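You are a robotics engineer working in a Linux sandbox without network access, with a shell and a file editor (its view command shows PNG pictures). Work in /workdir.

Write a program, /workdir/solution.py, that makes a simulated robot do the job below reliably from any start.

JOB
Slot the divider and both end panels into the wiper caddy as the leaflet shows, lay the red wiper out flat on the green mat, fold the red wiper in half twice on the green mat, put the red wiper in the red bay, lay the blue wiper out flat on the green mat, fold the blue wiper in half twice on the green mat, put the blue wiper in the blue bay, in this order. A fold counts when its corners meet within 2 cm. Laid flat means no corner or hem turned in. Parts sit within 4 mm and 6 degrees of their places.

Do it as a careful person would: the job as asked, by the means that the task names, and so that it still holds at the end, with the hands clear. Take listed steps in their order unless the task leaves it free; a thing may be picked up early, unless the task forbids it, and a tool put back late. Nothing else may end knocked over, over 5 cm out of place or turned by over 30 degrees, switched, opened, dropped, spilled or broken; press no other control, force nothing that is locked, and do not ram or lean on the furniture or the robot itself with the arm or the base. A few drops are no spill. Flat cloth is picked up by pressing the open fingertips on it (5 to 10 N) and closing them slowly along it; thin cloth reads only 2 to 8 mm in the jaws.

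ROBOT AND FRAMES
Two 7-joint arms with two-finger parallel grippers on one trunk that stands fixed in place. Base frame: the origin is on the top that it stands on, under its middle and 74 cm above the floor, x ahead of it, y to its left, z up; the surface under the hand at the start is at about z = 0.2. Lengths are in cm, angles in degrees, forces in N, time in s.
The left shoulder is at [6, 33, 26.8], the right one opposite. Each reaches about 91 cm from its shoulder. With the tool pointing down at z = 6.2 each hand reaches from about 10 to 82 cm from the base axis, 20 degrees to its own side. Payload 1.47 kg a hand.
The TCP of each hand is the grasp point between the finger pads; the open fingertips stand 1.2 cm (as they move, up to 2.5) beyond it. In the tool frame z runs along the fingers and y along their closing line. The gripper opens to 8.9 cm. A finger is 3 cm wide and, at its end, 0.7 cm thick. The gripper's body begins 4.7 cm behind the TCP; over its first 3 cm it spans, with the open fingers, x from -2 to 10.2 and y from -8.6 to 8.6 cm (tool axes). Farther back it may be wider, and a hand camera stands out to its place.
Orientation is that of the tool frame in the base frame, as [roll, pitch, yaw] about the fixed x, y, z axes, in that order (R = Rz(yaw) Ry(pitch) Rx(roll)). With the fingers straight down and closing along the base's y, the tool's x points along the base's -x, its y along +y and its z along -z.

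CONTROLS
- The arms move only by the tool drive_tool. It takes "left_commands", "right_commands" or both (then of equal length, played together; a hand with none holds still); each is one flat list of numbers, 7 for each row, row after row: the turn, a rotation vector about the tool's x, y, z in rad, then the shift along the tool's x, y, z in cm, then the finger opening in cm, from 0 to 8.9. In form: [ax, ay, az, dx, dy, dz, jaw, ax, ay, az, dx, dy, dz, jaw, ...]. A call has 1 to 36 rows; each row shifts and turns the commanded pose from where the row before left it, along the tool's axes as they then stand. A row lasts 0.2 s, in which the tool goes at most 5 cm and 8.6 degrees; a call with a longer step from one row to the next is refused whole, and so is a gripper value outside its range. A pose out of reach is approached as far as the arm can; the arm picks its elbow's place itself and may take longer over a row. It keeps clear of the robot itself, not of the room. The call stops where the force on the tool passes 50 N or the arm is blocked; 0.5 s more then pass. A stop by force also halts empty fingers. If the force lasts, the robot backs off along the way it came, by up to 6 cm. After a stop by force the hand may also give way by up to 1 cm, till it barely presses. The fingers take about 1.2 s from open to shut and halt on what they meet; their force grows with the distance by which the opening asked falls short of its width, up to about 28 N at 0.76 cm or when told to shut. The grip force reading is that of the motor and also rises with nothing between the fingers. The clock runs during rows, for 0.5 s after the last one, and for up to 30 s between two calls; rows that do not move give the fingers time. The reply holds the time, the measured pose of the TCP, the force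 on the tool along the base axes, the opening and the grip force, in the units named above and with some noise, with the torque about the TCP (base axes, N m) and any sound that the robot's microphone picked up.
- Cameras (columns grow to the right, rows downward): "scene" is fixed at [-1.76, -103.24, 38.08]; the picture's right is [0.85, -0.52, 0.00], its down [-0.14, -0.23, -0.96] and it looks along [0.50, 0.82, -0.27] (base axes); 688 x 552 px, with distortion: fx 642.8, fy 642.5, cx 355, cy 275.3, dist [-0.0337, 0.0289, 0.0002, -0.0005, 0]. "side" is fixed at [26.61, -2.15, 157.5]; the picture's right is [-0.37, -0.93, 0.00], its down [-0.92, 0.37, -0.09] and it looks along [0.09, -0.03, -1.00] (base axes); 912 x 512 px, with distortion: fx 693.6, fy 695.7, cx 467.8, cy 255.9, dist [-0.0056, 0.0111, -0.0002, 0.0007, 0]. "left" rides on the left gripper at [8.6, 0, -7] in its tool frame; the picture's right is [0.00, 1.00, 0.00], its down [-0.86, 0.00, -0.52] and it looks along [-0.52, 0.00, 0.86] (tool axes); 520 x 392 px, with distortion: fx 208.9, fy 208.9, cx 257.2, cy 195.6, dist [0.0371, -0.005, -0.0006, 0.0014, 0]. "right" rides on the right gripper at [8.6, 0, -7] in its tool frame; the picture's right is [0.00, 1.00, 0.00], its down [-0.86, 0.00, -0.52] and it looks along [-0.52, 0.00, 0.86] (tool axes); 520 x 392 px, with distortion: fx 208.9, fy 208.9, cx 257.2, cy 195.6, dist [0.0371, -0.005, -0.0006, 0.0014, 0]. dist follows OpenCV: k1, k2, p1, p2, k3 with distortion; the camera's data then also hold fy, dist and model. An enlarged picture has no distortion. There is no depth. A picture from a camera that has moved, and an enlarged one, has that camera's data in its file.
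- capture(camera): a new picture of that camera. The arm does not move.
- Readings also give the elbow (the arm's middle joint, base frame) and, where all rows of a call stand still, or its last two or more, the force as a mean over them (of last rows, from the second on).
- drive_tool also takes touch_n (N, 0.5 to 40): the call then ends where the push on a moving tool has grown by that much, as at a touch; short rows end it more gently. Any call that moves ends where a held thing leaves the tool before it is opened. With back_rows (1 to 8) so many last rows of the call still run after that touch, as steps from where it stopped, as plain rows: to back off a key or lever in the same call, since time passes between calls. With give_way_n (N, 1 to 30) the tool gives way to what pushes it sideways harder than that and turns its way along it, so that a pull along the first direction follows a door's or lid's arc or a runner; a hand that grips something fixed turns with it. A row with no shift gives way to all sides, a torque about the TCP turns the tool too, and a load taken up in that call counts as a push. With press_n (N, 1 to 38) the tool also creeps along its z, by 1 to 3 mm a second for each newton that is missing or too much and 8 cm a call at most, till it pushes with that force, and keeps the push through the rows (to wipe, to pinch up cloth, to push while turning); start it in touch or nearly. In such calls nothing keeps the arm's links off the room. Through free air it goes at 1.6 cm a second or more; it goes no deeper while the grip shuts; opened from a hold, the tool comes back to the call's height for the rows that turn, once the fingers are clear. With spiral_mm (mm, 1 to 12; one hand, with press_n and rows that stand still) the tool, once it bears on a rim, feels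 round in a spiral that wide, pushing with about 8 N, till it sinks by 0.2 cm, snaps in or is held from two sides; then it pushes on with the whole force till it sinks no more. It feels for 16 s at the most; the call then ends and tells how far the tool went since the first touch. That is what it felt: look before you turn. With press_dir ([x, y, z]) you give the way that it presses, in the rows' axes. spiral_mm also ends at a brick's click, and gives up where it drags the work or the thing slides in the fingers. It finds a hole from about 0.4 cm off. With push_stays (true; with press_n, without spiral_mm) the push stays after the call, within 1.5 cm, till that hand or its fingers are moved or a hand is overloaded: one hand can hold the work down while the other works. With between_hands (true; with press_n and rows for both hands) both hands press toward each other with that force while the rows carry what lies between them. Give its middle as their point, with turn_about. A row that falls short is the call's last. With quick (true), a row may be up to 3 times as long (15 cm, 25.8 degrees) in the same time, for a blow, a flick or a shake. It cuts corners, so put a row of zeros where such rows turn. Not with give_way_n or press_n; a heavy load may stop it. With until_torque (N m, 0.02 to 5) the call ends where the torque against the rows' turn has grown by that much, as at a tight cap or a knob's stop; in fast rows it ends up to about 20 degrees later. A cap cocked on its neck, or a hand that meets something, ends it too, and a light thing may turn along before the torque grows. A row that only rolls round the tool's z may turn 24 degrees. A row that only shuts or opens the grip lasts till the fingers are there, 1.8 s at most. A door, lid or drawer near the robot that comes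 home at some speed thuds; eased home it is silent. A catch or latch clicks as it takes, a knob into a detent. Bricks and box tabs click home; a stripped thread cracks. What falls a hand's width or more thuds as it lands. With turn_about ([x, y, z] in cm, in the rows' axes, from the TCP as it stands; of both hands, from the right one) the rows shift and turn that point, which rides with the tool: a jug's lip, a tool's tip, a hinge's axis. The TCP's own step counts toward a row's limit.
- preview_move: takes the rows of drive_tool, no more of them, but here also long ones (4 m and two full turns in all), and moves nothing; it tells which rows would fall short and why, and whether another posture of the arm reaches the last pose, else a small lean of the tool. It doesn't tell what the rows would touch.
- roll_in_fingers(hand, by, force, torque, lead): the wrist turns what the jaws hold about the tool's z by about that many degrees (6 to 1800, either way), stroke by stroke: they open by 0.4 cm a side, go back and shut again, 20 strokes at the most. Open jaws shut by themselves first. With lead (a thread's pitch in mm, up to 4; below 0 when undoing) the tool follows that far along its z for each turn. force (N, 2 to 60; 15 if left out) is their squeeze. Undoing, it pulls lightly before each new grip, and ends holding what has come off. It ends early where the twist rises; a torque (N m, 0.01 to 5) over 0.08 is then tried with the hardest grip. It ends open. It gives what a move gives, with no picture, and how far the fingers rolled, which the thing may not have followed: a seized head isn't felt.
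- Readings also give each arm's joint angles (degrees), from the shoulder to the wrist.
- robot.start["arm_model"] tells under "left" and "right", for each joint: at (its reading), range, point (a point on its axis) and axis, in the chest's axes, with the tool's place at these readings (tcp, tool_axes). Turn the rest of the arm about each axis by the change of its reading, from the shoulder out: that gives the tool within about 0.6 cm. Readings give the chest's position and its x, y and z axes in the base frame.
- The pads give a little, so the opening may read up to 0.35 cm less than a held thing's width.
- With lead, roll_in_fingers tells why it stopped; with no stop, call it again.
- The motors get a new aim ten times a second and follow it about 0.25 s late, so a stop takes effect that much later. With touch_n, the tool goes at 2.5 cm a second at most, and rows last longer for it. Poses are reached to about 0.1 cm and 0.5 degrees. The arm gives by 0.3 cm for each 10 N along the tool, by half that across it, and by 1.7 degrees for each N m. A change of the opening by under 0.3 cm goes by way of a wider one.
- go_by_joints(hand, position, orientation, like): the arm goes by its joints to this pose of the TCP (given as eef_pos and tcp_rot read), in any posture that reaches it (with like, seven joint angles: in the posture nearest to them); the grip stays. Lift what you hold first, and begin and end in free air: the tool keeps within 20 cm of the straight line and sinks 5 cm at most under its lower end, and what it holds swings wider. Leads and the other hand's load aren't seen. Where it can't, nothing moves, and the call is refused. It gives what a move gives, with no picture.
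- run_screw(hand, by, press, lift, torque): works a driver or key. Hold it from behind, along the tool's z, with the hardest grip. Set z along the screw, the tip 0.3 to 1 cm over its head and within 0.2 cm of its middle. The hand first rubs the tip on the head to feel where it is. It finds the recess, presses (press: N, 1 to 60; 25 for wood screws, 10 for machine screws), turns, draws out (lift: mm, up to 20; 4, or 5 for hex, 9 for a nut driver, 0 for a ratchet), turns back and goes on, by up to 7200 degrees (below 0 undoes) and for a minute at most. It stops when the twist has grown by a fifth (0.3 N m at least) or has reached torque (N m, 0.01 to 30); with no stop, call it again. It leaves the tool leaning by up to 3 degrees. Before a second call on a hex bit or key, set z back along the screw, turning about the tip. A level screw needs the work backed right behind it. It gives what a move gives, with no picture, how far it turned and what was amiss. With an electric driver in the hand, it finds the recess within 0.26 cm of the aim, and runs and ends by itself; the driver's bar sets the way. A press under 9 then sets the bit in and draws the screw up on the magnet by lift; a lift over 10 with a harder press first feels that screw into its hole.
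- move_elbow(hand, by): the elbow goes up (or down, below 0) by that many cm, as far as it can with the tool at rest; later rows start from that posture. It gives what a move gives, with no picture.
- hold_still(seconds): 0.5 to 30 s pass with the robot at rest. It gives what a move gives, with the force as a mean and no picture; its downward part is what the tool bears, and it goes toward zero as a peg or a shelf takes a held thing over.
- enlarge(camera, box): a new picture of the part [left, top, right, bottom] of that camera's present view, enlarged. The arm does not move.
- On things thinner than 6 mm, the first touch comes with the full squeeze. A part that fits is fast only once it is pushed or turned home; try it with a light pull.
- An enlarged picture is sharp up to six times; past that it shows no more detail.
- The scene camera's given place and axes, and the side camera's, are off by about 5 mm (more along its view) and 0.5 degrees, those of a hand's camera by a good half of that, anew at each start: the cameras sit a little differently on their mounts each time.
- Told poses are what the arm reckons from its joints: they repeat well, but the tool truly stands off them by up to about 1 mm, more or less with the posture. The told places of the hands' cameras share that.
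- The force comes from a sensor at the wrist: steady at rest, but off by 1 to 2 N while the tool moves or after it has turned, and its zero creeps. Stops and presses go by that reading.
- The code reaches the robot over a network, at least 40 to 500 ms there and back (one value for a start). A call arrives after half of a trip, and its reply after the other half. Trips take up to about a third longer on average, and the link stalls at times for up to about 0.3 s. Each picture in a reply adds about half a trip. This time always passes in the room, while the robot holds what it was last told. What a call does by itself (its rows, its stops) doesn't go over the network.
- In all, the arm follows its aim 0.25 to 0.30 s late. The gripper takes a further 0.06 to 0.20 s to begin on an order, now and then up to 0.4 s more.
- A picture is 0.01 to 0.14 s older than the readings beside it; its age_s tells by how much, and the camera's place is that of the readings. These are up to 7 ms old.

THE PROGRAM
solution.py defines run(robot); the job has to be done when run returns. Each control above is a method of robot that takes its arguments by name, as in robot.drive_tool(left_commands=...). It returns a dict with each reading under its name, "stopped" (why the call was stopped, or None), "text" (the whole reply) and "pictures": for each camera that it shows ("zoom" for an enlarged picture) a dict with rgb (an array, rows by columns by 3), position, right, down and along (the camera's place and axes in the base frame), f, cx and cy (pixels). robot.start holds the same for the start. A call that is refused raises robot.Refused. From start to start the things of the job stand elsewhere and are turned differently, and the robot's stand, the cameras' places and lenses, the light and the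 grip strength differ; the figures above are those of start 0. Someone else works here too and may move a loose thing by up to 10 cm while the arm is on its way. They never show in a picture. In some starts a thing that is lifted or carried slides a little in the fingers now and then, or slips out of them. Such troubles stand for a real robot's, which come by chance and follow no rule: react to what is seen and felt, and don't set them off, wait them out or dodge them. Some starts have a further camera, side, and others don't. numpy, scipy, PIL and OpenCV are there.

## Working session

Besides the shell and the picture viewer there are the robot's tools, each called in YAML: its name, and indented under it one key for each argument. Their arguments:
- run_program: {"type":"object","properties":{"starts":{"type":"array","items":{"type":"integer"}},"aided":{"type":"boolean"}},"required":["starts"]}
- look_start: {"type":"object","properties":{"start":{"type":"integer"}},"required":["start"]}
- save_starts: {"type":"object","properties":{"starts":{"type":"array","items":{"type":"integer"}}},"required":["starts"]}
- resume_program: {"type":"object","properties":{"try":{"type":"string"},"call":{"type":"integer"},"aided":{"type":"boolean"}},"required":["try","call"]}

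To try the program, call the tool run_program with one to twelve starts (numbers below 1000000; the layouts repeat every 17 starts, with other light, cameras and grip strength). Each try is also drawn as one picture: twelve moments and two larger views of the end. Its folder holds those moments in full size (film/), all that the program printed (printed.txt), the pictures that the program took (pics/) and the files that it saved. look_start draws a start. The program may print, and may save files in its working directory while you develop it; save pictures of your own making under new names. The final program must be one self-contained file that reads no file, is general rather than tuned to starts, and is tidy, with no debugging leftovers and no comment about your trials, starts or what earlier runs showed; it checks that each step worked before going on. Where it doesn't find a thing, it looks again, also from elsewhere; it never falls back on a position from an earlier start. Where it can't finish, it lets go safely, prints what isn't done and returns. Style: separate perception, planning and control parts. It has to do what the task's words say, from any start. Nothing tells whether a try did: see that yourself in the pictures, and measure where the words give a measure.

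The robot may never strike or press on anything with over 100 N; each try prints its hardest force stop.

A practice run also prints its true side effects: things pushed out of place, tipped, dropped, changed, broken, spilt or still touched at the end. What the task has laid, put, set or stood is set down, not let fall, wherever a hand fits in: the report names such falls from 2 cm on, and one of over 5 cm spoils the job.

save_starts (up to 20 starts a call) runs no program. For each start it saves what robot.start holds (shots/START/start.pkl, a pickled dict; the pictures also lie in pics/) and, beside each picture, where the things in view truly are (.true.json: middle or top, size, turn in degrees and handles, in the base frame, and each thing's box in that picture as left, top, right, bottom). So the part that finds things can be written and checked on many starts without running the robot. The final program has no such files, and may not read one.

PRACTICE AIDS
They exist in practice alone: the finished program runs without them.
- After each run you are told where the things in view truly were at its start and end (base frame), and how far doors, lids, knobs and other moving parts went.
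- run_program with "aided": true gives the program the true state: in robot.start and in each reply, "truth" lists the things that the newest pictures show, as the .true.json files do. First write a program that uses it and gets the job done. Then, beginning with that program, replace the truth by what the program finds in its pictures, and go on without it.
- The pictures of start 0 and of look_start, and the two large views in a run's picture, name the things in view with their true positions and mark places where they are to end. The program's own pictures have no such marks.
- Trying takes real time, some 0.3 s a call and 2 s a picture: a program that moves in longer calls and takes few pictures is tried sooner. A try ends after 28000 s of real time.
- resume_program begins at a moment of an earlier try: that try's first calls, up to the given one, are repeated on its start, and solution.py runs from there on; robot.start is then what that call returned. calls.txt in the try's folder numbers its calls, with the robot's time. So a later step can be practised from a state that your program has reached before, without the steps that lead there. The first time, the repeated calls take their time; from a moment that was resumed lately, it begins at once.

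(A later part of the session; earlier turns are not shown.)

```bash
cd /workdir; cat src/g_job.py
```

```text
# ---------------------------------------------------------------- the job: survey and assembly

class Job:
    def __init__(self, robot):
        self.rig, self.table = Rig(robot), Table()
        self.loose = []

    def retry(self, step, *arguments, tries=3):
        for attempt in range(tries):
            try:
                return step(*arguments)
            except Trouble as trouble:
                self.let_go()
                if attempt == tries - 1:
                    raise trouble

    def let_go(self):
        """Set down whatever the hands hold, open them and lift them clear."""
        rig = self.rig
        shut, holding = [hand for hand in HANDS if rig.at[hand][6] == 0], list(filter(rig.holds, HANDS))
        steps = []
        if holding and self.table.mat:
            spot, _ = self.table.spot()
            middle = np.mean([rig.at[hand][:2] for hand in holding], 0)
            if max(rig.at[hand][2] for hand in holding) > 7:
                steps.append(lambda: rig.shift(holding, z=32.0, speed=2.5))
                steps.append(lambda: rig.shift(holding, spot.origin - middle, speed=2.5))
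            steps.append(lambda: rig.shift(holding, z=3.4, speed=0.5, touch_n=6.0))
        steps.append(lambda: shut and rig.shift(shut, jaw=3.5, rows=4))
        steps += [lambda hand=hand: rig.at[hand][2] < TRAVEL_HEIGHT and rig.shift([hand], z=TRAVEL_HEIGHT) for hand in HANDS]
        for step in steps:
            with contextlib.suppress(Trouble):
                step()

    def survey(self):
        """Find the caddy, and by its labels the true place of each hand's camera."""
        rig, table, views = self.rig, self.table, []
        rig.travel({hand: viewpoint(hand, np.array([34.0, 30.0 * SIDE[hand]]), 44, 20 * SIDE[hand])
                    for hand in HANDS}, height=30.0)
        sightings = itertools.chain(
            (rig.view(hand, None) for hand in rig.eyes),
            (rig.look(table, (36.0, y), 44, box=None) for y in (-45.0, -15.0, 15.0, 45.0)))
        table.caddy = next(filter(None, map(find_caddy, sightings)), None)
        if table.caddy is None:
            raise Trouble("the caddy was not found")
        for hand in rig.eyes:
            stations = ((90, 27), (180, 36), (270, 27)) if hand == rig.eyes[0] else ((90, 32),)
            for turn, height in stations:
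                try:
                    views.append(rig.look(table, table.caddy.origin, height, [table.caddy.angle + SIDE[hand] * turn], [hand]))
                except Trouble:
                    continue
                if len(views) == 1:
                    table.caddy = find_caddy(views[0]) or table.caddy
        table.caddy, errors = fit_caddy(views, table.caddy, hands=sorted({view.hand for view in views}))
        rig.errors.update(errors)

    def look_over_mat(self, shift=0.0):
        """Measure the mat and find the panels that stand about."""
        rig, table = self.rig, self.table
        views = [rig.look(table, table.caddy.out([-9.0 + shift, 27.0 + 5 * k]), 40,
                          [table.caddy.angle + turn, table.caddy.angle + turn + 180], box=None)
                 for k, turn in enumerate((270, 0))]
        table.mat = find_mat(views, table.caddy)
        self.loose = find_panels(views, table.beside_caddy)

    def choose_panel(self, kind, slot):
        """A standing panel of a kind; for the far slot the farther one of two."""
        for shift in (0.0, -8.0, 6.0, -14.0, None):
            standing = [p for p in self.loose if p.score > 0.42]
            fitting = [p for p in standing if p.kind == kind]
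            if fitting and (shift is None or sum(p.kind == "divider" for p in standing) == (kind == "divider")):
                return max(fitting[:2 if slot > 0 else 1], key=lambda p: p.frame.origin[0])
            if shift is not None:
                with contextlib.suppress(Trouble):
                    self.look_over_mat(shift)
        raise Trouble(f"no standing {kind} was found")

    def inspect(self, hand, panel, yaw):
        """Look down on a panel; gives it as it stands now."""
        view = self.rig.look(self.table, panel.frame.origin - 2.5 * along(yaw), panel.top + 19.0,
                             [yaw, yaw + 180, yaw + 90, yaw - 90], [hand])
        return measure_panel(view, panel)

    def is_seated(self, kind, slot):
        """Look into the caddy, take up where it stands now, and tell whether the panel sits in its slot."""
        rig, table = self.rig, self.table
        view = rig.look(table, table.caddy.out([0.5 * slot, 0.0]), 33.0, [table.caddy.angle + 90, table.caddy.angle + 270])
        caddy = follow_caddy(view, table.caddy, "red" if slot < 0 else "blue")
        table.caddy, _ = fit_caddy([view], caddy)
        goal = seated(table, kind, slot)
        found = measure_panel(view, goal)
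        return (found.score > 0.3 and norm(found.frame.origin - goal.frame.origin) < 0.6
                and abs(wrap(found.frame.angle - goal.frame.angle, 180)) < 3)

    def plan_transfer(self, panel, goal, others, ends):
        """The hand, its hold on the panel, its pose at the pick and its way to the goal."""
        rig = self.rig
        for (hand, take, put, pitch, offset), end in itertools.product(transfers(self.table, panel, goal, others), ends):
            pick, place = panel_grip(hand, panel, take, pitch, offset), panel_grip(hand, goal, put, pitch, offset)
            way = way_into_slot(place, goal, end) if end else [place]
            if rig.prepare({hand: [pick, *route(hand, pick, way[0], place[2] + CARRY_OVER), *way[1:]]}):
                return hand, (take, pitch, offset), pick, way
        return None

    def pick_up(self, panel, hand, hold, pick, way):
        """Look at the panel once more and take it; gives the pose of the pick."""
        panel = self.inspect(hand, panel, pick[3])
        if panel.score < 0.42:
            raise Trouble(f"the {panel.kind} has been moved")
        pick = panel_grip(hand, panel, *hold)
        self.rig.make_room(hand, [pick, way[0]])
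        self.rig.take_panel(hand, pick)
        return pick

    def clear_round(self, panel, others):
        """Stand the nearest of the other panels elsewhere."""
        for other in sorted(others, key=panel.distance):
            rest = [p for p in [panel, *others] if p is not other]
            plan = panel.distance(other) < 10 and self.plan_transfer(other, set_aside(self.table, other, rest), rest, (0,))
            if plan:
                self.pick_up(other, *plan)
                self.rig.stand_panel(plan[0], plan[3][0])
                return
        raise Trouble(f"the {panel.kind} is out of reach")

    def insert(self, kind, slot, ends):
        rig, panel = self.rig, self.choose_panel(kind, slot)
        others, self.loose = [p for p in self.loose if p is not panel and p.score > 0.42], []
        plan = self.plan_transfer(panel, seated(self.table, kind, slot), others, ends)
        if plan is None:
            self.clear_round(panel, others)
            return
        hand, way, pick = plan[0], plan[3], self.pick_up(panel, *plan)
        if not rig.slot_panel(hand, way):
            rig.stand_panel(hand, pick)
            raise Trouble(f"the {kind} does not go into its slot")
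        rig.release_panel(hand)
        self.loose = others

    def fit_panel(self, kind, slot):
        for ends in ((1, -1), (-1, 1)) * 3:
            try:
                self.insert(kind, slot, ends)
            except Trouble:
                self.let_go()
            if self.retry(self.is_seated, kind, slot):
                return
        raise Trouble(f"a {kind} is not in its slot")

    # ------------------------------------------------------------ the job: laying a wiper flat

    def see_wiper(self, colour):
        """The wiper's outline from above, looked for round the mat if it is not where it was."""
        rig, table = self.rig, self.table
        spot, _ = table.spot()
        beside = [table.mat.frame.out([x, 14.0]) for x in (12.0, 26.0)]
        places = [table.sighted[colour]] if colour in table.sighted else []
        for place in places + beside + [spot.origin, table.mat.frame.out([15.0, 30.0])]:
            outline = None
            for height in (40, 40, 48):
                try:
                    view = rig.look(table, place, height, spot.angle + np.arange(0, 360, 90), box=None)
                except Trouble:
                    break
                outline = find_wiper(view, colour, table.beside_caddy)
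                if outline is None:
                    break
                if outline.whole and norm(outline.middle - place) < 8:
                    outline = find_wiper(rig.view(view.hand, view.box_round(outline)), colour, table.beside_caddy) or outline
                    break
                place = outline.middle
            if outline is not None:
                table.sighted[colour] = outline.middle
                return outline
        raise Trouble(f"the {colour} wiper was not found")

    def workable(self, paths):
        """Whether the hands have room and reach for their paths; if so, they are ready for them."""
        return all(self.table.suits(hand, path) for hand, path in paths.items()) and self.rig.prepare(paths)

    def stroke(self, strokes):
        """Make the strokes together; tells whether the hands reach them."""
        for paths in stroking_ways(self.table, strokes, self.rig.at):
            if self.workable(paths):
                self.rig.stroke(paths)
                return True
        return False

    def hang(self, hold, frame, most, x=0.0, lean=0.0):
        """Let the pinched wiper hang free, and draw it taut between the hands."""
        paths = hold.lifting(frame, x, lean)
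        self.rig.move({hand: path[:1] for hand, path in paths.items()}, speed=2.0)
        self.rig.move({hand: path[1:] for hand, path in paths.items()}, speed=2.5, turn=5.0)
        hold.spread = self.rig.tauten(most)

    def lay_from_tip(self, colour, outline, past):
        """Hang the wiper from one tip and lay it out along the mat."""
        rig, table = self.rig, self.table
        for tip in likely_corners(outline, past.trail, past.setbacks):
            pinch = on_one_layer(tip_pinch(tip), tip, outline.surface, 0.0)
            for hand, grip, way, ahead in kite_ways(table, pinch, rig.at)[:3]:
                if rig.prepare({hand: [grip, *way]}):
                    rig.pinch({hand: grip}, {hand: pinch.outward})
                    table.sighted[colour], past.trail = (way[4][:2] + way[-1][:2]) / 2, None
                    rig.move({hand: way[:4]}, speed=3.5)
                    rig.move({hand: way[4:]}, speed=2.2)
                    rig.release_cloth([hand])
                    past.laid(-ahead, "tip")
                    return
        raise Trouble("no tip of the wiper is in reach")

    def lay_from_pair(self, colour, pinches, is_hem, past):
        """Hang the wiper from two tips and lay it out across the mat; tells whether the hands reach these."""
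        rig = self.rig
        for hold, way, spot in spreading_ways(self.table, pinches, is_hem):
            (x, _, lean), spread = way[0], max(0.0, (24.0 if is_hem else 32.0) - hold.gap()) / 2
            grips, lifting, laying = hold.grips(), hold.lifting(spot, x, lean), replace(hold, spread=spread).paths(spot, way)
            if self.workable({hand: [grips[hand], *lifting[hand], *laying[hand]] for hand in HANDS}):
                rig.pinch(grips, hold.outward(hold.frame))
                self.table.sighted[colour], past.trail = spot.origin, None
                self.hang(hold, spot, spread + 2.0, x, lean)
                rig.move(hold.paths(spot, way[1:]), speed=1.8)
                rig.release_cloth(HANDS)
                past.laid(np.sign(x) * along(spot.angle), "hem" if is_hem else "ends")
                return True
        return False

    def lay_anew(self, colour, outline, past):
        """Lay the wiper from two tips, or else from one. Where that does not open it, take it otherwise than before."""
        if past.hem_lays < (3 if outline.cover < 0.6 else 6):
            deeper = 4.5 * (past.hem_lays in (3, 5))
            for _, first, second, is_hem in tip_pairs(outline, past.trail, past.hung_from)[past.setbacks:past.setbacks + 4]:
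                if self.lay_from_pair(colour, pair_pinches(first, second, is_hem, outline.surface, deeper), is_hem, past):
                    return
        self.lay_from_tip(colour, outline, past)

    def slide(self, colour, sheet, past):
        """Draw an open wiper along the mat; tells whether there was a slide to make."""
        for side, shift in slides_for(self.table, sheet, past) if past.slides < 4 + (sheet.fault < 1.35) else ():
            past.slides += 1
            if self.stroke(slide_strokes(sheet, side, shift)):
                self.table.sighted[colour] = sheet.frame.origin + shift
                return True
            past.slides -= 1
        return False

    def flatten(self, colour):
        """Work on the wiper till it lies flat on the mat; gives it as it lies."""
        past = Progress()
        for _ in range(36):
            try:
                outline = self.see_wiper(colour)
                sheet = read_sheet(outline)
                if lies_flat(self.table, outline, sheet, past.slides):
                    return sheet
                if not self.slide(colour, sheet, past):
                    self.lay_anew(colour, outline, past)
            except Trouble:
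                self.let_go()
                past.setbacks += 1
        raise Trouble(f"the {colour} wiper does not come to lie flat")

    # ------------------------------------------------------------ the job: folding and stowing

    def choose_fold(self, options):
        """The first hold and frame with which the hands get through a fold."""
        for hold, frame in options:
            grips, lifting, laying = hold.grips(), hold.lifting(frame, 0.0), hold.paths(frame, FOLD_OUT + ((9.0, 3.4),))
            if self.workable({hand: [grips[hand], *lifting[hand], *laying[hand]] for hand in HANDS}):
                return hold, frame
        raise Trouble("the hands do not reach the end of the wiper")

    def landed_corners(self, colour, hold, frame, width):
        """The two corners of the hanging wiper's lower end, which lies on the mat near the given frame."""
        rig, corners = self.rig, []
        rig.shift(HANDS)
        for side, hand in zip((1, -1), sorted(HANDS, key=hold.offset, reverse=True)):
            view = rig.view(hand if hand in rig.eyes else OTHER[hand], None)
            outline = find_wiper(view, colour, lambda xy: norm(xy - frame.out([8.0, 0.0])) < 30)
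            if outline is None:
                raise Trouble("the wiper is not in sight")
            corners.append(outline.farthest(along(frame.angle + 180 - 45 * side), frame.out([0, side * width / 2]), 8.0))
        if abs(norm(corners[0].point - corners[1].point) - width) > 2.5:
            raise Trouble("the lower end of the wiper did not land straight")
        return corners

    def double_over(self, colour, hold, frame, width, doubling):
        """Hang the wiper from the pinched end, lay the lower half down and bring the upper half back over it.
        Gives the frame of the ends, with x toward the crease, and where the lower corners lie."""
        rig = self.rig
        self.table.sighted[colour] = frame.out([12.0, 0.0])
        self.hang(hold, frame, 2.0)
        rig.move(hold.paths(frame, FOLD_OUT), speed=1.5)
        corners = self.landed_corners(colour, hold, Frame(frame.out([6.0, 0.0]), frame.angle), width)
        end = edge_frame(*corners)
        rig.move(hold.paths(end, [(doubling.held + x, z) for x, z in doubling.way]), speed=1.5)
        rig.smooth_out(hold.outward(end), doubling.opening, doubling.pull)
        self.table.sighted[colour] = end.out([WIPER / 4, 0.0])
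        return end, [corner.point for corner in corners]

    def true_up(self, colour, end, landed, size, good, enough):
        """Check a fold, and stroke its upper layer into place where that is off; gives the outline."""
        for strokes_left in (2, 1, 0):
            outline = self.see_wiper(colour)
            stacks = [read_stack(outline, corner, end) for corner in landed]
            spread, misfit = max(stack.spread for stack in stacks), np.abs(np.ptp(end.into(outline.points), axis=0) - size).max()
            if spread < good and misfit < 1.2 or spread > 3.2 or misfit > 3.5 or not strokes_left:
                break
            strokes = truing_strokes(outline, stacks, end, -0.2)
            if not self.stroke(strokes) and not any([self.stroke([stroke]) for stroke in strokes if norm(stroke[1]) > 0.4]):
                break
        if spread > enough or misfit > enough + 0.5 or self.table.on_mat(outline) < 0.85:
            raise Trouble("the corners of the fold do not meet")
        return outline

    def fold_once(self, colour, sheet, enough):
        """Gives the outline of the wiper folded once, and the way to its crease."""
        hold, frame = self.choose_fold(first_folds(self.table, sheet))
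        self.rig.pinch(hold.grips(), hold.outward(hold.frame))
        end, landed = self.double_over(colour, hold, frame, WIPER, FIRST_FOLD)
        return self.true_up(colour, end, landed, (WIPER / 2, WIPER), 0.7, enough), along(end.angle)

    def fold_again(self, colour, outline, creaseward, enough):
        """Gives the way to the second crease."""
        corners = outline.box(outline.turn())
        hold, frame = self.choose_fold(second_folds(self.table, corners, creaseward))
        self.rig.sweep_up(end_sweeps(hold))
        end, landed = self.double_over(colour, hold, frame, WIPER / 2, SECOND_FOLD)
        self.true_up(colour, end, landed, (WIPER / 2, WIPER / 2), 1.1, enough)
        return along(end.angle)

    def look_into_bay(self, colour):
        bay = self.table.bay(colour)
        return self.rig.look(self.table, bay.origin, 33.0, [bay.angle + 90, bay.angle + 270])

    def stow(self, colour, creaseward):
        """Take the folded wiper by its crease and lay it into its bay."""
        rig, table = self.rig, self.table
        self.retry(self.find_caddy_again, colour)
        outline = self.see_wiper(colour)
        corners = outline.box(outline.turn())
        crease = max(map(edge_frame, corners, corners[1:] + corners[:1]), key=lambda edge: edge.origin @ creaseward)
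        for hand, sweep, way, ahead in stowing_ways(table, colour, crease):
            if rig.prepare({hand: sweep[:1] + way}):
                rig.sweep_up({hand: sweep})
                rig.move({hand: way[:2]}, speed=2.0)
                rig.move({hand: way[2:3]}, speed=2.0, turn=5.0)
                rig.move({hand: way[3:]}, speed=1.2)
                rig.shift([hand], 1.2 * ahead, jaw=3.0, rows=5)
                rig.shift([hand], z=TRAVEL_HEIGHT + 3)
                return
        raise Trouble(f"the {colour} bay is out of reach")

    def find_caddy_again(self, colour):
        view = self.look_into_bay(colour)
        self.table.caddy, _ = fit_caddy([view], follow_caddy(view, self.table.caddy, colour), [colour])

    def bay_content(self, colour):
        """The outline of the wiper in its bay, or None if the bay shows no more than its label."""
        bay = self.table.bay(colour)
        outline = find_wiper(self.look_into_bay(colour), colour, lambda xy: norm(xy - bay.origin) < 12)
        return outline if outline and not is_label(outline, bay) else None

    def unstow(self, colour):
        """Take the wiper out of its bay and back to the mat."""
        rig = self.rig
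        for hand, grip, way in unstowing_ways(self.table, colour):
            if rig.prepare({hand: [grip, *way]}):
                rig.pinch({hand: grip}, {hand: along(grip[3] + 90)})
                rig.move({hand: way}, speed=2.0)
                rig.release_cloth([hand])
                self.table.sighted[colour] = way[-1][:2]
                return
        raise Trouble(f"the {colour} bay is out of reach")

    def put_away(self, colour):
        """Flatten, fold and stow a wiper; what goes wrong on the way is done over from the start."""
        for enough in (1.3, 1.4, 1.5, 1.6, 1.7, 1.9):
            sheet = self.flatten(colour)
            try:
                creaseward = self.fold_again(colour, *self.fold_once(colour, sheet, enough), enough)
            except Trouble:
                self.let_go()
                continue
            try:
                self.stow(colour, creaseward)
            except Trouble:
                self.let_go()
            outline = self.retry(self.bay_content, colour)
            if outline and lies_folded(outline, self.table.bay(colour), enough):
                return
            if outline:
                self.retry(self.unstow, colour)
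        raise Trouble(f"the {colour} wiper does not come to lie folded in its bay")

    def park(self):
        self.let_go()
        with contextlib.suppress(Trouble):
            self.rig.move(self.rig.routes({hand: wound_like(hand, resting(hand), self.rig.at[hand]) for hand in HANDS}))

    def steps(self):
        yield "find the caddy", lambda: self.retry(self.survey)
        for kind, slot in SLOTS:
            yield f"slot in the {kind} at {slot:+.0f} cm", lambda kind=kind, slot=slot: self.fit_panel(kind, slot)
        yield "measure the cleared mat", lambda: self.retry(self.look_over_mat)
        for colour in BAY_AT:
            yield f"flatten, fold and stow the {colour} wiper", lambda colour=colour: self.put_away(colour)


def run(robot):
    job = Job(robot)
    to_do = list(job.steps())
    try:
        while to_do:
            to_do[0][1]()
            del to_do[0]
    except Trouble as trouble:
        print(f"Stopped: {trouble}. Not done: {'; '.join(name for name, _ in to_do)}.")
    finally:
        job.park()
```

```bash
cd /workdir; cat exp/m5.py exp/m6.py exp/g1.py exp/r13.py; cat src/z_dev.py
```

```text
HANG_LAY = ((0.0, 15.0, 0), (2.0, 11.9, 8), (5.0, 10.5, 25), (10.0, 6.3, 45), (14.0, 2.3, 66), (15.6, 0.7, 90))
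def sloped(hold, hand, frame, z, slope, jaw=0.0):
    y, s = hold.offset(hand), np.radians(slope); yaw = hold.yaws[hand] + hold.turn(frame)
    tilt = leaning(frame.axes[1], np.sign(y) * hold.pinches[hand].splay - slope)
    return fingertips_at(hand, frame.out([0.0, y * np.cos(s)]), z + y * np.sin(s), yaw, jaw, tilt)
def folding(hold, middle, turn, way, slope):
    A = hold.frame.angle + turn; s = np.radians(slope); forward = way * along(A); rise = hold.gap() / 2 * np.sin(s); k = np.cos(s) + 0.12 * np.sin(s)
    origin = middle - forward * (8.7 * k + rise); stages = []
    for x, h, phi in HANG_LAY:
        phi = np.radians(phi); v = np.cos(s) * along(A + 90) + np.sin(s) * np.sin(phi) * forward
        stages.append((Frame(origin + forward * (x * k + rise * np.sin(phi)), A + wrap(heading(v) - 90 - A)), 2.7 + h * k + rise * np.cos(phi), np.degrees(np.arcsin(np.sin(s) * np.cos(phi)))))
    top = stages[0][1]
    stages = [(hold.frame, 6.5, slope / 4), (Frame(hold.frame.origin, hold.frame.angle), top, 0.8 * slope), (Frame((hold.frame.origin + origin) / 2, A - turn / 2), top, slope)] + stages
    ahead = way * stages[-1][0].axes[0]
    return {h: [sloped(hold, h, *st) for st in stages] for h in HANDS}, ahead
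def fits_all(job, hold, paths):
    return (hold.fits(job.table) and all(job.table.suits(h, p) and all(strain(h, q) == 0 for q in p) for h, p in paths.items())
            and min(clearance(dict(zip(paths, st))) for st in zip(*paths.values())) > ARMS_APART)
def do_fold(job, options, label):
    rig = job.rig
    for hold, middle, turn, way, slope in options:
        paths, ahead = folding(hold, middle, turn, way, slope); grips = hold.grips()
        if fits_all(job, hold, paths) and job.workable({h: [grips[h], *paths[h]] for h in HANDS}): break
    else: raise Trouble('no reach')
    h0 = next(iter(hold.pinches)); log('NOTE', label, h0, r1(hold.frame.angle), turn, way, r1(list(hold.yaws.values()))); rel(label + ' before', hold.frame)
    F = Frame(middle, float(heading(way * along(hold.frame.angle + turn)))); G = Frame(middle, float(heading(ahead)))
    rig.touch_down(grips)
    rig.shift(grips, dz=-0.01, jaw=0.0, rows=9, press_n=PINCH_PRESS); rig.empty_handed(grips); handpeek('pinched', h0); rel('pinched', hold.frame)
    rig.move({h: p[:4] for h, p in paths.items()}, speed=1.5, turn=5.0); rig.shift(HANDS, rows=3)
    peek('hang', lift(F.out([-9, 0]), 10.0), 15); rel('hang', F)
    rig.move({h: p[4:7] for h, p in paths.items()}, speed=1.2, turn=5.0); peek('half', lift(middle, 5.0), 14); rel('half', F)
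    rig.move({h: p[7:] for h, p in paths.items()}, speed=1.2, turn=5.0)
    rig.shift(HANDS, ahead, jaw=3.0, rows=5); rig.shift(HANDS, dz=7.0)
    job.table.sighted[STATE['colour']] = middle; peek('free', lift(middle, 1.0), 13); rel('free', G)
    return ahead
def f1(job, sheet):
    STATE['stage'] = 1; c = sheet.points; spot, _ = job.table.spot()
    H = mid_holds((c[3] + c[0]) / 2, (c[1] + c[2]) / 2, (4.0, 4.0), (1.9, 1.9), (0, 0), 4)
    return do_fold(job, [(h, spot.origin, 0, way, 0.0) for h in H for way in (1, -1)], 'F1')
def f2(job, outline, creaseward, theta=36.0):
    STATE['stage'] = 2; a, b, u = strip_mid(outline, creaseward); spot, _ = job.table.spot()
    H = mid_holds(a, b, (4.6, 4.6), (1.6, 1.8), (12, 12), 4)
    return do_fold(job, [(h, spot.origin, turn, way, theta) for turn in (0, 18, -18) for h in H for way in (1, -1)], 'F2')
def mid_holds(a, b, widths, insets, splays, n=2):
    u = unit(b - a); frame = Frame((a + b) / 2 + (insets[0] - insets[1]) / 2 * u, float(heading(u)) - 90); found = []
    for order in (HANDS, HANDS[::-1]):
        P = [Pinch(p + i * w, frame.axes[0], wd, 0.0, s) for p, w, wd, i, s in zip((a, b), (u, -u), widths, insets, splays)]
        found += holds(frame, dict(zip(order, P)))[:n]
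    return found
def experiment(job):
    ahead = f1(job, read_sheet(job.see_wiper('red')))
    f2(job, job.see_wiper('red'), ahead); job.see_wiper('red')
def strip_mid(outline, creaseward):
    c = np.array([k.point for k in outline.box(outline.turn())]); mids = sorted((c + np.roll(c, 1, 0)) / 2, key=lambda p: p @ creaseward); mids = mids[0], mids[3]
    u = unit(mids[1] - mids[0]); near = outline.points[np.abs((outline.points - mids[0]) @ across(u)) < 2.5]; t = (near - mids[0]) @ u
    return mids[0] + np.median(t[t < 6]) * u, mids[0] + np.median(t[t > 6]) * u, u
def peel_fold(job, outline, creaseward, d=0.8, m=1.7, splay=15.0):
    STATE['stage'] = 2; rig = job.rig; a, b, u = strip_mid(outline, creaseward); spot, _ = job.table.spot()
    for hold, way in itertools.product(mid_holds(a, b, (4.6, 4.6), (1.3 - d + m, 1.8), (splay, 10), 4), (-1, 1)):
        paths, ahead = folding(hold, spot.origin, 0, way, 0.0); grips = hold.grips()
        if fits_all(job, hold, paths) and job.workable({h: [grips[h], *paths[h]] for h in HANDS}): break
    else: raise Trouble('no reach')
    hem, crease = hold.pinches; p = hold.pinches[hem]; rel('before', hold.frame); log('NOTE', hem, way, r1(hold.frame.into(a)), r1(hold.frame.into(b)))
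    start = fingertips_at(hem, p.place - m * u, TIP_ON_CLOTH, grips[hem][3], p.width, leaning(u, 6.0))
    rig.travel({hem: moved(start, dz=6.0), crease: moved(grips[crease], 5 * u, dz=6.0)})
    rig.move({hem: [moved(start, dz=1.5), start]}, speed=2.5, rows=2); rig.shift([hem], rows=3, press_n=STROKE_PRESS); handpeek('down', hem)
    rig.shift([hem], m * u, rows=4, press_n=STROKE_PRESS); handpeek('pushed', hem); rel('pushed', hold.frame)
    dz = rig.at[hem][2] - start[2]
    rig.move({hem: moved(grips[hem], dz=dz)}, turn=3.0, press_n=STROKE_PRESS); handpeek('rocked', hem); log('NOTE dz', r1(dz), r1(rig.at[hem] - grips[hem]))
    rig.move({crease: [moved(grips[crease], dz=1.5), grips[crease]]}, speed=2.5, rows=2); rig.shift(HANDS, rows=3, press_n=PINCH_PRESS)
    rig.shift(grips, dz=-0.01, jaw=0.0, rows=9, press_n=PINCH_PRESS); rig.empty_handed(grips); handpeek('pinched', hem); rel('pinched', hold.frame)
    G = Frame(spot.origin, float(heading(ahead)))
    rig.move({h: p[:4] for h, p in paths.items()}, speed=1.5, turn=5.0); rig.shift(HANDS, rows=3); handpeek('hang', hem)
    peek('hang', lift(G.out([-9, 0]), 10.0), 15); rel('hang', G)
    rig.move({h: p[4:] for h, p in paths.items()}, speed=1.2, turn=5.0)
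    rig.shift(HANDS, ahead, jaw=3.0, rows=5); rig.shift(HANDS, dz=7.0)
    job.table.sighted[STATE['colour']] = spot.origin; peek('free', lift(spot.origin, 1.0), 13); rel('free', G)
def experiment(job):
    job.table.sighted['red'] = job.table.spot()[0].origin
    peel_fold(job, job.see_wiper('red'), np.array([0.0, -1.0])); job.see_wiper('red')
LIMIT = 3300
def _late(s, *a):
    if late(LIMIT) and STATE.get('stage') == 0: raise TimeoutError
before(Job, 'see_wiper', _late)
def _variant(s, colour):
    global HEMS_SWEEP, CREASE_SWEEP, SECOND_FOLD
    n = start_number(s) + (colour == 'blue')
    if n % 2:
        HEMS_SWEEP, CREASE_SWEEP = ((-0.6, 3.7, 3.2), (1.8, 3.7, 5.0), (3.7, 3.7, 6.0)), ((0.6, 3.9, 0.0), (2.2, 3.9, 0.0), (3.7, 3.7, 0.0))
        SECOND_FOLD = replace(SECOND_FOLD, held=3.4, opening=4.6)
    else:
        HEMS_SWEEP, CREASE_SWEEP = ((-0.6, 4.8, 3.2), (2.4, 4.8, 5.0), (4.8, 4.8, 6.0)), ((0.8, 4.8, 0.0), (2.8, 4.8, 0.0), (4.8, 4.8, 0.0))
        SECOND_FOLD = replace(SECOND_FOLD, held=4.5, opening=5.7)
    log('VARIANT', colour, 'short' if n % 2 else 'long')
before(Job, 'put_away', _variant)
def _lifted(s, colour, hold, frame, width, doubling):
    if STATE['stage'] == 2:
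        h = next(iter(hold.pinches)); s.rig.shift(HANDS, z=7.0, speed=2.0); handpeek('lifted', h); C = tc(colour)
        if C is not None:
            C = C[np.argsort(norm(C[:, :2] - s.rig.at[h][:2]))[:2]]
            log('  LIFT', 'hem', r2(s.rig.opening(h)), 'crease', r2(s.rig.opening(OTHER[h])), 'corners', r1(np.c_[hold.frame.into(C[:, :2]), C[:, 2]]), 'gap', r1(norm(C[0] - C[1])))
before(Job, 'double_over', _lifted)
def _iron(s, outward, width, pull):
    if STATE['stage'] == 2: handpeek('down', next(iter(outward))); log('     ', gaps(STATE['colour']))
before(Rig, 'smooth_out', _iron)
_run0 = run
def run(robot):
    robot.start.setdefault('pictures', {})
    if 'scene' not in robot.start['pictures']:
        for c in ('scene', 'left', 'right'): robot.start['pictures'][c] = robot.capture(camera=c)['pictures'][c]
    _run0(robot)
def _steps(job):
    job.table.caddy = Frame(np.array([41.63, -40.91]), 0.15); job.table.mat = Mat(Frame(np.array([21.5, 13.5]), 0.1), (np.array([31.2, -15.0]), np.array([0.0, 1.0])))
    job.rig.errors.update(left=np.array([-0.01, -0.11, -0.76, -0.04, 0.1, 0.21]), right=np.array([0.29, -0.01, 0.1, -0.45, -0.12, -0.27]))
    job.table.sighted['red'] = job.table.spot()[0].origin; STATE.update(colour='red', stage=0)
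    yield 'experiment', lambda: experiment(job)
Job.steps = _steps
def rel(label, frame):
    C = tc(STATE['colour']); log('RES', label, C is not None and r1(np.c_[frame.into(C[:, :2]), C[:, 2]]), gaps(STATE['colour']))


# ---- development harness
import builtins, pickle, time, traceback
np.set_printoptions(precision=2, suppress=True, linewidth=200)
_log = open('log.txt', 'w'); DATA = []; STATE = {}; CALLS = []
def log(*a): builtins.print('%6.1f' % STATE['job'].rig.reply['t'] if 'job' in STATE else '', *a, file=_log, flush=True)
def r1(v): return np.round(np.asarray(v, float), 1).tolist()
def r2(v): return np.round(np.asarray(v, float), 2).tolist()
def true(name):
    T = STATE.get('truth') or []
    return [t for t in (T['things'] if isinstance(T, dict) else T) if t['name'] == name]
def tc(colour):
    t = true(colour + ' wiper')
    return np.array(t[0]['own_corners']) if t else None
def tcs(colour):
    t = true(colour + ' wiper')
    if not t: return 'unseen'
    C = np.array(t[0]['own_corners']); D = norm(C[:, None] - C)
    return f"TRUE {r1(C)} open {t[0]['lies_open']} top {t[0]['top_z']} sides {r1([D[i, (i + 1) % 4] for i in range(4)])} max {D.max():.1f}"
class Spy:
    def __init__(s, robot): s.r = robot; s.start = robot.start; s.Refused = robot.Refused; s.n = 0
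    def __getattr__(s, k):
        def f(**kw):
            try: r = getattr(s.r, k)(**kw)
            except s.Refused as e: log('      REFUSED', k, str(e)[:150]); raise
            if k in ('capture', 'enlarge'):
                STATE['truth'] = r.get('truth'); p = next(iter(r['pictures'].values())); s.n += 1
                rig = STATE['job'].rig
                DATA.append(dict(n=s.n, hand=kw['camera'], tag=STATE.get('tag'), t=rig.reply['t'], at={h: rig.at[h].copy() for h in HANDS}, err=rig.errors.get(kw['camera']), truth=r.get('truth'),
                                 pic={**p, 'rgb': cv2.imencode('.jpg', p['rgb'][..., ::-1], [1, 95, cv2.IMWRITE_JPEG_SAMPLING_FACTOR, cv2.IMWRITE_JPEG_SAMPLING_FACTOR_444])[1]}))
            elif k == 'preview_move':
                if 'fall short' in r['text']: log('      preview:', r['text'][:120].replace('\n', ' '))
            else:
                if k == 'go_by_joints': log('      joints', kw['hand'][0], r1(r[kw['hand'] + '_joint angles']), f"{r['t'] - STATE['job'].rig.reply['t']:.1f}s")
                if k == 'drive_tool': CALLS.append((STATE.get('tag'), {a: b for a, b in kw.items() if 'commands' not in a}, {a: b for a, b in r.items() if a not in ('pictures', 'truth', 'text')}))
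                x = [l for l in r['text'].split('\n') if not l.startswith(('t:', 'left_', 'right_', 'chest', 'left joints', 'right joints', 'truth', 'head pan', 'stops so far')) and 'changed by as much' not in l]
                if x: log('      !', ' | '.join(x)[:220])
            return r
        return f
def traced(cls, name, after=None):
    f = getattr(cls, name)
    def g(self, *a, **k):
        old = STATE.get('tag'); STATE['tag'] = name if cls is Job else old
        if cls is Job and not after: log('>', name, *[x for x in a if isinstance(x, (str, int, float))])
        try: r = f(self, *a, **k)
        except Trouble as e: log('  TROUBLE in', name, e); raise
        finally: STATE['tag'] = old
        if after: log(' ', name, after(self, a, r))
        return r
    setattr(cls, name, g)
def gaps(colour):
    C = tc(colour)
    if C is None: return 'GAPS ?'
    D = norm(C[:, None] - C); return f"GAPS {r1(sorted(D[np.triu_indices(4, 1)]))}"
def _see(self, a, o):
    s = read_sheet(o); past = STATE.get('past')
    DATA[-1].update(outline=o.points, colour=a[0], trail=past and past.trail, stage=STATE.get('stage'), end=STATE.get('end'))
    return (f"#{DATA[-1]['n']} {DATA[-1]['hand'][0]} cover {s.cover:.3f} fault {s.fault:.1f} dent {r1(s.dents)} ruck {r2(s.rucks)} size {r1(s.size)} mat {self.table.on_mat(o):.2f}\n         {tcs(a[0])}")
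def _ins(self, a, p):
    T = true('caddy ' + p.kind)
    if not T: return f'{p.score:.2f}'
    k = min(T, key=lambda t: norm(np.array(t['centre'][:2]) - p.frame.origin))
    return f"#{DATA[-1]['n']} {a[0]} {p.score:.2f} err {r2(Frame(np.array(k['centre'][:2]), k['yaw']).into(p.frame.origin))} {wrap(p.frame.angle - k['yaw'], 180):.1f} yaw {a[2]:.0f}"
traced(Job, 'survey', lambda s, a, r: f"{r2(s.table.caddy.origin)} {s.table.caddy.angle:.2f} {({h: r2(e) for h, e in s.rig.errors.items()})}")
traced(Job, 'look_over_mat', lambda s, a, r: f"{r1(s.table.mat.frame.origin)} {s.table.mat.frame.angle:.1f} room {s.table.spot()[1]:.1f} spot {r1(s.table.spot()[0].origin)} {[(p.kind, r2(p.score), r1(p.frame.origin)) for p in s.loose]}")
traced(Job, 'see_wiper', _see); traced(Job, 'inspect', _ins)
traced(Job, 'plan_transfer', lambda s, a, r: r and f"{r[0]} {r[1]} pick {r1(r[2][:4])} place {r1(r[3][-1][:4])}")
_mp = measure_panel
def measure_panel(view, panel):
    r = STATE['mp'] = _mp(view, panel); return r
def _seated(s, a, r):
    g = seated(s.table, *a); m = STATE['mp']; T = true('caddy ' + a[0]); C = true('wiper caddy')
    k = min(T, key=lambda t: norm(np.array(t['centre'][:2]) - g.frame.origin)) if T else None
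    return f"#{DATA[-1]['n']} {r} score {m.score:.2f} off {r2(m.frame.origin - g.frame.origin)} {m.frame.angle - g.frame.angle:.1f} caddy {r2(s.table.caddy.origin)} {s.table.caddy.angle:.1f} TRUE {C and (C[0]['centre'], C[0]['yaw'])} {k and (k['centre'], k['yaw'], k['tilt'])}"
traced(Job, 'is_seated', _seated)
traced(Rig, 'slot_panel', lambda s, a, r: f"{r} {r2(s.at[a[0]][2] - a[1][-1][2] - 1)}")
def _off(p):
    C = tc(STATE['colour']); return r1(norm(C[:, :2] - p).min()) if C is not None else '?'
traced(Job, 'landed_corners', lambda s, a, r: f"#{DATA[-1]['n']} {r1([c.point for c in r])} off {[_off(c.point) for c in r]}")
traced(Job, 'choose_fold', lambda s, a, r: f"frame {r1(r[1].origin)} {r[1].angle:.0f} {({h: (p.splay, round(winding(h, r[0].grips()[h]))) for h, p in r[0].pinches.items()})}")
traced(Job, 'stroke', lambda s, a, r: f"{r} {[(r1(p), r1(d)) for p, d in a[0]]}")
traced(Job, 'bay_content', lambda s, a, r: f"RESULT bay #{DATA[-1]['n']} {r and r1(cv2.minAreaRect(np.float32(r.points))[1])} {r and r1(np.abs(s.table.bay(a[0]).into(r.points)).max(0))} {gaps(a[0])} {tcs(a[0])}")
traced(Job, 'find_caddy_again', lambda s, a, r: f"{r2(s.table.caddy.origin)} {s.table.caddy.angle:.1f}")
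def before(cls, name, fn):
    f = getattr(cls, name)
    def g(self, *a, **k): fn(self, *a); return f(self, *a, **k)
    setattr(cls, name, g)
before(Job, 'lay_from_pair', lambda s, c, P, hem, past: log(f"  pair {'H' if hem else 'D'} at {r1([p.place for p in P])} off {[_off(p.place) for p in P]} w {[p.width for p in P]} lays {past.hem_lays}"))
before(Job, 'slide', lambda s, c, sheet, past: STATE.update(past=past))
before(Job, 'flatten', lambda s, c: STATE.update(past=None, colour=c, stage=0, end=None))
before(Job, 'true_up', lambda s, c, end, landed, *a: STATE.update(end=(end.origin, end.angle, landed)))
before(Job, 'fold_once', lambda s, *a: STATE.update(stage=1))
before(Job, 'fold_again', lambda s, *a: STATE.update(stage=2))
before(Job, 'stow', lambda s, *a: STATE.update(stage=3))
before(Job, 'hang', lambda s, hold, frame, most, *a: log('   hang turn', round(hold.turn(frame)), r1(a)))
_rs = read_stack
def read_stack(outline, landed, frame):
    k = _rs(outline, landed, frame); C = tc(STATE['colour']); t = ''
    if C is not None:
        C = C[norm(C[:, :2] - landed) < 7]; C = C[np.argsort(C[:, 2])]; t = r1(np.c_[(C[:, :2] - landed) @ frame.axes.T, C[:, 2]])
    log(f"  stack{STATE['stage']} spread {k.spread:.1f} upper {r1((k.upper - landed) @ frame.axes.T)} outer {r1((k.outer - landed) @ frame.axes.T)} size {r1(np.ptp(frame.into(outline.points), axis=0))} true {t} {gaps(STATE['colour'])}")
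    return k
for _n in ('insert', 'clear_round', 'lay_from_tip', 'flatten', 'fold_once', 'fold_again', 'true_up', 'stow', 'unstow', 'let_go'): traced(Job, _n)
traced(Rig, 'empty_handed', lambda s, a, r: ' '.join(f"{h[0]} {'MISS' if h in r else 'ok'} {s.opening(h):.2f};" for h in a[0]))
traced(Rig, 'tauten', lambda s, a, r: f"{r:.1f} gap {norm(s.at['left'][:2] - s.at['right'][:2]):.1f}")
def peek(label, at=None, half=14):
    job = STATE['job']; rig = job.rig; v = View(rig.robot.start['pictures']['scene']); old = STATE.get('tag'); STATE['tag'] = label
    at = np.mean([rig.at[h][:3] for h in HANDS], 0) - [0, 0, 3] if at is None else np.array(at, float)
    u, w = v.project(at); r = half * v.focal[0] / norm(at - v.eye); u = np.clip(u, r, 687 - r); w = np.clip(w, .8 * r, 551 - .8 * r)
    rig.robot.enlarge(camera='scene', box=[int(u - r), int(w - .8 * r), int(u + r), int(w + .8 * r)]); STATE['tag'] = old
    log('   peek', label, f"#{DATA[-1]['n']}", tcs(STATE['colour']))
def handpeek(label, h):
    old = STATE.get('tag'); STATE['tag'] = label; STATE['job'].rig.view(h, [150, 140, 370, 306]); STATE['tag'] = old
    log('   peek', label, f"#{DATA[-1]['n']}", tcs(STATE['colour']))
STARTS = {1257.18: 0, 1232.08: 1, 1211.96: 2, 1226.53: 3, 1345.01: 4, 1314.85: 5, 1108.65: 6, 1046.91: 7, 1377.31: 8, 929.67: 9, 1156.95: 10, 1314.57: 11, 1606.28: 12, 1325.99: 13, 1399.92: 14, 1312.35: 15, 1419.73: 16, 1679.01: 17, 1322.64: 18, 1720.66: 19, 1134.21: 20, 1384.76: 21, 1345.09: 22, 1609.22: 23, 1734.38: 24, 1341.41: 25, 1318.41: 26, 1402.23: 27, 1306.52: 28, 1126.08: 29, 1153.59: 30, 1371.22: 31, 1175.08: 32, 1373.84: 33}
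def start_number(job):
    P = job.rig.robot.start['pictures']; return STARTS.get(round(P['scene']['f'] + P['scene']['position'][0] * 7 + P['left']['f'] * 3, 2), 0)
T0 = time.time()
def late(limit): return time.time() - T0 > limit
_init = Job.__init__
def __init(self, robot): STATE['job'] = self; _init(self, robot)
Job.__init__ = __init
_run = run
def run(robot):
    t0 = time.time()
    try: _run(Spy(robot))
    except Exception: log(traceback.format_exc())
    log('end; real', round(time.time() - t0))
    pickle.dump(DATA, open('data.pkl', 'wb')); pickle.dump(CALLS, open('calls.pkl', 'wb'))
```

```bash
cd /workdir; cat src/d_cloth.py
```

```text
# ---------------------------------------------------------------- perception: wipers

STEP = 0.25
CLOTH_TOP = 0.45


def patch(middle, u, along_span, across_span, step=0.15):
    """A grid of points round a place, with its rows along a direction."""
    a, b = np.meshgrid(np.arange(*along_span, step), np.arange(*across_span, step), indexing="ij")
    return middle + a[..., None] * u + b[..., None] * across(u)


class Surface:
    """The shading of a wiper in a picture. It shows rucks, and where one layer ends on another."""

    def __init__(self, view, border):
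        scale = view.focal[0] / view.eye[2]
        mask = cv2.fillPoly(np.zeros(view.rgb.shape[:2], np.uint8), [np.int32(border)], 1)
        self.view, self.shade = view, np.log(view.rgb.sum(-1) + 30)
        self.depth = np.float32(ndimage.distance_transform_edt(mask) / scale)
        self.edges = ndimage.gaussian_gradient_magnitude(self.shade, max(1.0, 0.12 * scale)) * scale
        self.grain = float(np.percentile(self.edges[mask > 0], 25))

    def at(self, image, xy):
        return self.view.sample(image, self.view.project(lift(xy, CLOTH_TOP)))

    def clutter(self, xy):
        """How strong the edges among these points are, above the grain: near 0 on one smooth layer."""
        edges = self.at(self.edges, xy)[self.at(self.depth, xy) > 0.45]
        return max(0.0, float(np.percentile(edges, 96)) - 3 * self.grain) if edges.size > 5 else 1.0

    def seam(self, corner, u, inward, span, depth):
        """How far inward from a corner the edge of an upper layer runs along the side that leaves it by u, or 0."""
        t, d = np.arange(*span, 0.1)[:, None, None], np.arange(-0.3, depth + 0.3, 0.05)[:, None]
        slopes = np.linspace(-0.24, 0.24, 9)[:, None, None, None]
        points = corner + t * u + (d + slopes * (t - span[0])) * inward
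        dark = 2.2 ** 2 * ndimage.gaussian_filter1d(self.at(self.shade, points), 2.2, order=2)
        line = np.percentile(np.where(self.at(self.depth, points) > 0.3, dark, 0.0), 35, axis=1).max(0)
        return float(next(iter(d[(line == ndimage.maximum_filter1d(line, 13)) & (line > 0.012), 0]), 0.0))


@dataclass
class Corner:
    """A tip of an outline. Its arms point away from it, forward and backward along the outline."""
    index: int
    point: np.ndarray
    forward: np.ndarray
    backward: np.ndarray
    roughness: float
    clutter: float

    @property
    def angle(self):
        return float((heading(self.backward) - heading(self.forward)) % 360)

    @property
    def inward(self):
        return along(heading(self.forward) + self.angle / 2)

    @property
    def doubt(self):
        """Near 0 for a square, crisp and smooth tip such as a corner of the cloth itself."""
        return max((self.angle - 93) / 13, (80 - self.angle) / 60, 0.0) + min(self.roughness, 0.6) + min(self.clutter, 0.8)


class Outline:
    """A wiper's silhouette on the table, counter-clockwise in even steps."""

    def __init__(self, view, border):
        points = view.ground(border, CLOTH_TOP)
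        if cv2.contourArea(np.float32(points), oriented=True) < 0:
            points = points[::-1]
        points = ndimage.gaussian_filter1d(points, 0.8, axis=0, mode="wrap")
        closed = np.concatenate([points, points[:1]])
        way = np.concatenate([[0], np.cumsum(norm(np.diff(closed, axis=0)))])
        stations = np.arange(0, way[-1], STEP)
        self.points = np.stack([np.interp(stations, way, closed[:, k]) for k in (0, 1)], -1)
        self.middle, self.cover = (points.min(0) + points.max(0)) / 2, area_of(points) / WIPER ** 2
        self.whole = bool(view.shows(lift(points, CLOTH_TOP), margin=3).all())
        self.surface = Surface(view, border)

    def stretch(self, start, end):
        return self.points[np.arange(start, end + 1) % len(self.points)]

    def between(self, a, b):
        return self.stretch(a.index, a.index + (b.index - a.index) % len(self.points))

    def corner(self, index, arm=3.0):
        n, tip = int(arm / STEP), self.points[index]
        arms = self.stretch(index + 2, index + n), self.stretch(index - n, index - 2)
        lines = [fit_line(points) for points in arms]
        lines = [(p, d * np.sign((p - tip) @ d)) for p, d in lines]
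        roughness = max(np.abs((points - p) @ across(d)).max() for points, (p, d) in zip(arms, lines))
        point = crossing(*lines) if abs(lines[0][1] @ across(lines[1][1])) > 0.2 else tip
        blunt = norm(point - tip)
        return Corner(index, point if blunt < 0.5 else tip, lines[0][1], lines[1][1],
                      roughness + max(0.0, min(blunt, 1.5) - 0.25),
                      self.surface.clutter(patch(tip, lines[0][1], (-2.2, 2.2), (-2.2, 2.2))))

    def corners(self, widest=140):
        """The convex tips."""
        turn = sum(wrap(heading(np.roll(self.points, -n, 0) - self.points)
                        - heading(self.points - np.roll(self.points, n, 0))) for n in (3, 7)) / 2
        peaks = (turn == ndimage.maximum_filter1d(turn, 13, mode="wrap")) & (turn > 30)
        return [c for c in map(self.corner, np.flatnonzero(peaks)) if c.angle < widest]

    def farthest(self, direction, near=None, within=6.0):
        """The corner that stands out most in a direction, if need be among the points near a place."""
        reach = self.points @ direction
        if near is not None:
            reach = np.where(norm(self.points - near) < within, reach, -np.inf)
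            if not np.isfinite(reach.max()):
                raise Trouble("the wiper is not where it was laid")
        return self.corner(int(reach.argmax()))

    def box(self, angle):
        """The four corners of a roughly oblong outline, counter-clockwise from the near right one."""
        return [self.farthest(along(angle + turn)) for turn in (225, 315, 45, 135)]

    def turn(self):
        return float(wrap(cv2.minAreaRect(np.float32(self.points))[2], 90))


def find_wiper(view, colour, allowed):
    """The largest patch of the colour whose middle is at an allowed place, or None."""
    mask = cv2.morphologyEx(np.uint8(view.tint(colour) > TINT_LEAST[colour]), cv2.MORPH_CLOSE, np.ones((3, 3)))
    found = [(border, view.ground(border, CLOTH_TOP))
             for border in blobs(cv2.morphologyEx(mask, cv2.MORPH_OPEN, np.ones((2, 2))), 150)]
    found = [(area_of(points), border) for border, points in found if area_of(points) > 25 and allowed(np.median(points, 0))]
    return Outline(view, max(found, key=lambda item: item[0])[1]) if found else None


@dataclass
class Sheet:
    """An outline read as a wiper lying open. Side k (right, far, left, near) follows corner k."""
    corners: list
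    frame: Frame
    cover: float
    shortfall: float
    dents: np.ndarray
    rucks: np.ndarray

    @property
    def points(self):
        return np.array([corner.point for corner in self.corners])

    @property
    def size(self):
        """Its mean length along x and along y."""
        return np.abs(self.frame.into(self.points)).mean(0) * 2

    @property
    def fault(self):
        """How far a corner or a side is from where a flat square has it, at the worst."""
        return max(self.shortfall, float(self.dents.max()), 22 * (1 - self.cover))

    @property
    def open(self):
        """It lies spread, though a hem may be rolled or rucked."""
        return self.cover > 0.81 and self.dents.max() < 2.6 and self.shortfall < 3.2


def read_sheet(outline):
    corners = outline.box(outline.turn())
    points = np.array([c.point for c in corners])
    square = np.array([[-1, -1], [1, -1], [1, 1], [-1, 1]]) * WIPER / 2
    frame = Frame(points.mean(0), float(np.mean(wrap(heading(points - points.mean(0)) - heading(square)))))
    dents, rucks = [], []
    for a, b in zip(corners, corners[1:] + corners[:1]):
        u = unit(b.point - a.point)
        dents.append(np.abs((outline.between(a, b) - a.point) @ across(u)).max())
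        rucks.append(outline.surface.clutter(patch((a.point + b.point) / 2, u, (-8.0, 8.0), (-1.0, 4.0))))
    return Sheet(corners, frame, outline.cover, float(norm(frame.out(square) - points).max()), np.array(dents), np.array(rucks))


def likely_corners(outline, trail, skip):
    """The tips, those first that are most likely corners of the cloth; what trailed in a lay is one."""
    def doubt(tip):
        offset = tip.point - outline.middle
        return tip.doubt - norm(offset) / 4 - (0 if trail is None else offset @ trail)

    tips = sorted(outline.corners(), key=doubt) or [outline.farthest(np.array([1.0, 0.0]))]
    skip %= len(tips)
    return tips[skip:] + tips[:skip]


def tip_pairs(outline, trail, hung_from):
    """Pairs of tips to hang the wiper from next, as (doubt, first, second, whether a hem joins them), best first.

    The tip that trailed in the last lay is a corner of the cloth. A wiper that hung from one tip is furled,
    so it is next hung from its two ends; then a hem joins the trailing tip to either of these.
    """
    tips, found = outline.corners(), []
    if len(tips) < 2 or (trail is None and outline.cover < 0.42):
        return []
    trail = np.zeros(2) if trail is None else trail
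    tail = max(tips, key=lambda tip: tip.point @ trail - tip.doubt / 2)
    furled = hung_from == "tip" and outline.cover < 0.5
    for a, b in itertools.permutations(tips, 2):
        length, edge = norm(b.point - a.point), outline.between(a, b)
        sure = length > 17 and max(a.doubt, b.doubt) < 0.4
        if 13 < length < WIPER + 2 and len(edge) * STEP < 1.5 * length and (sure or not furled):
            bulge = ((edge - a.point) @ -across(unit(b.point - a.point))).max()
            behind = sorted((tail.point - tip.point) @ trail for tip in (a, b))
            found.append((bulge / 1.5 + abs(WIPER - 0.5 - length) / 7 + (min(a.doubt, 3) + min(b.doubt, 3)) / 1.8
                          + max(0.0, behind[0] - 1.5) / 2 + behind[1] / 20, a, b, True))
    for side in (1, -1) if hung_from == "ends" else ():
        end = max(tips, key=lambda tip: side * tip.point @ across(trail) - tip.doubt)
        if norm(end.point - tail.point) > 12 and (tail.point - end.point) @ trail > 4:
            found.append((0.6 + end.doubt / 2, *(tail, end)[::side], True))
    head = max(tips, key=lambda tip: norm(tip.point - tail.point) - tip.doubt / 2)
    if hung_from == "tip" and norm(head.point - tail.point) > 21:
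        found.append((4.0, tail, head, False))
    return sorted((pair for pair in found if pair[0] < (4.5 if trail.any() else 2.5)), key=lambda pair: pair[0])


@dataclass
class Stack:
    """Where the layers of a folded wiper end at one corner: the lowest, the outermost and the uppermost."""
    lowest: np.ndarray
    outer: np.ndarray
    upper: np.ndarray

    @property
    def spread(self):
        return max(norm(a - b) for a, b in itertools.combinations((self.lowest, self.outer, self.upper), 2))


def read_stack(outline, landed, frame):
    """The stack over a corner that landed at a known place; the frame's x leads from that end to the fold."""
    ways = frame.axes * [[1], [-np.sign(frame.into(landed)[1])]]
    near = (outline.points[norm(outline.points - landed) < 5.5] - landed) @ ways.T
    if len(near) < 12:
        raise Trouble("the wiper is not where it was laid")
    edges = np.array([np.percentile(near[near[:, 1 - k] < np.percentile(near[:, 1 - k], 20) + 3.5, k], 20) for k in (0, 1)])
    outer = landed + edges @ ways
    short = outline.surface.seam(outer, ways[1], ways[0], (1.8, 5.5), 3.8)
    narrow = outline.surface.seam(outer, ways[0], ways[1], (short + 0.8, short + 3.8), 2.4)
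    return Stack(landed, outer, outer + np.array([short, narrow]) @ ways)


def is_label(outline, bay):
    """Whether an outline in a bay is that of the bay's own label."""
    return bool((np.abs(np.abs(bay.into(outline.points)).max(0) - LABEL_HALF) < 0.6).all())


def lies_folded(outline, bay, enough):
    """Whether an outline lies within a bay and is a square of half a wiper's side."""
    sides = np.array(cv2.minAreaRect(np.float32(outline.points))[1])
    return bool(np.abs(bay.into(outline.points)).max() < 10.0 and (np.abs(sides - WIPER / 2 - 0.5) < enough + 1.0).all())
```

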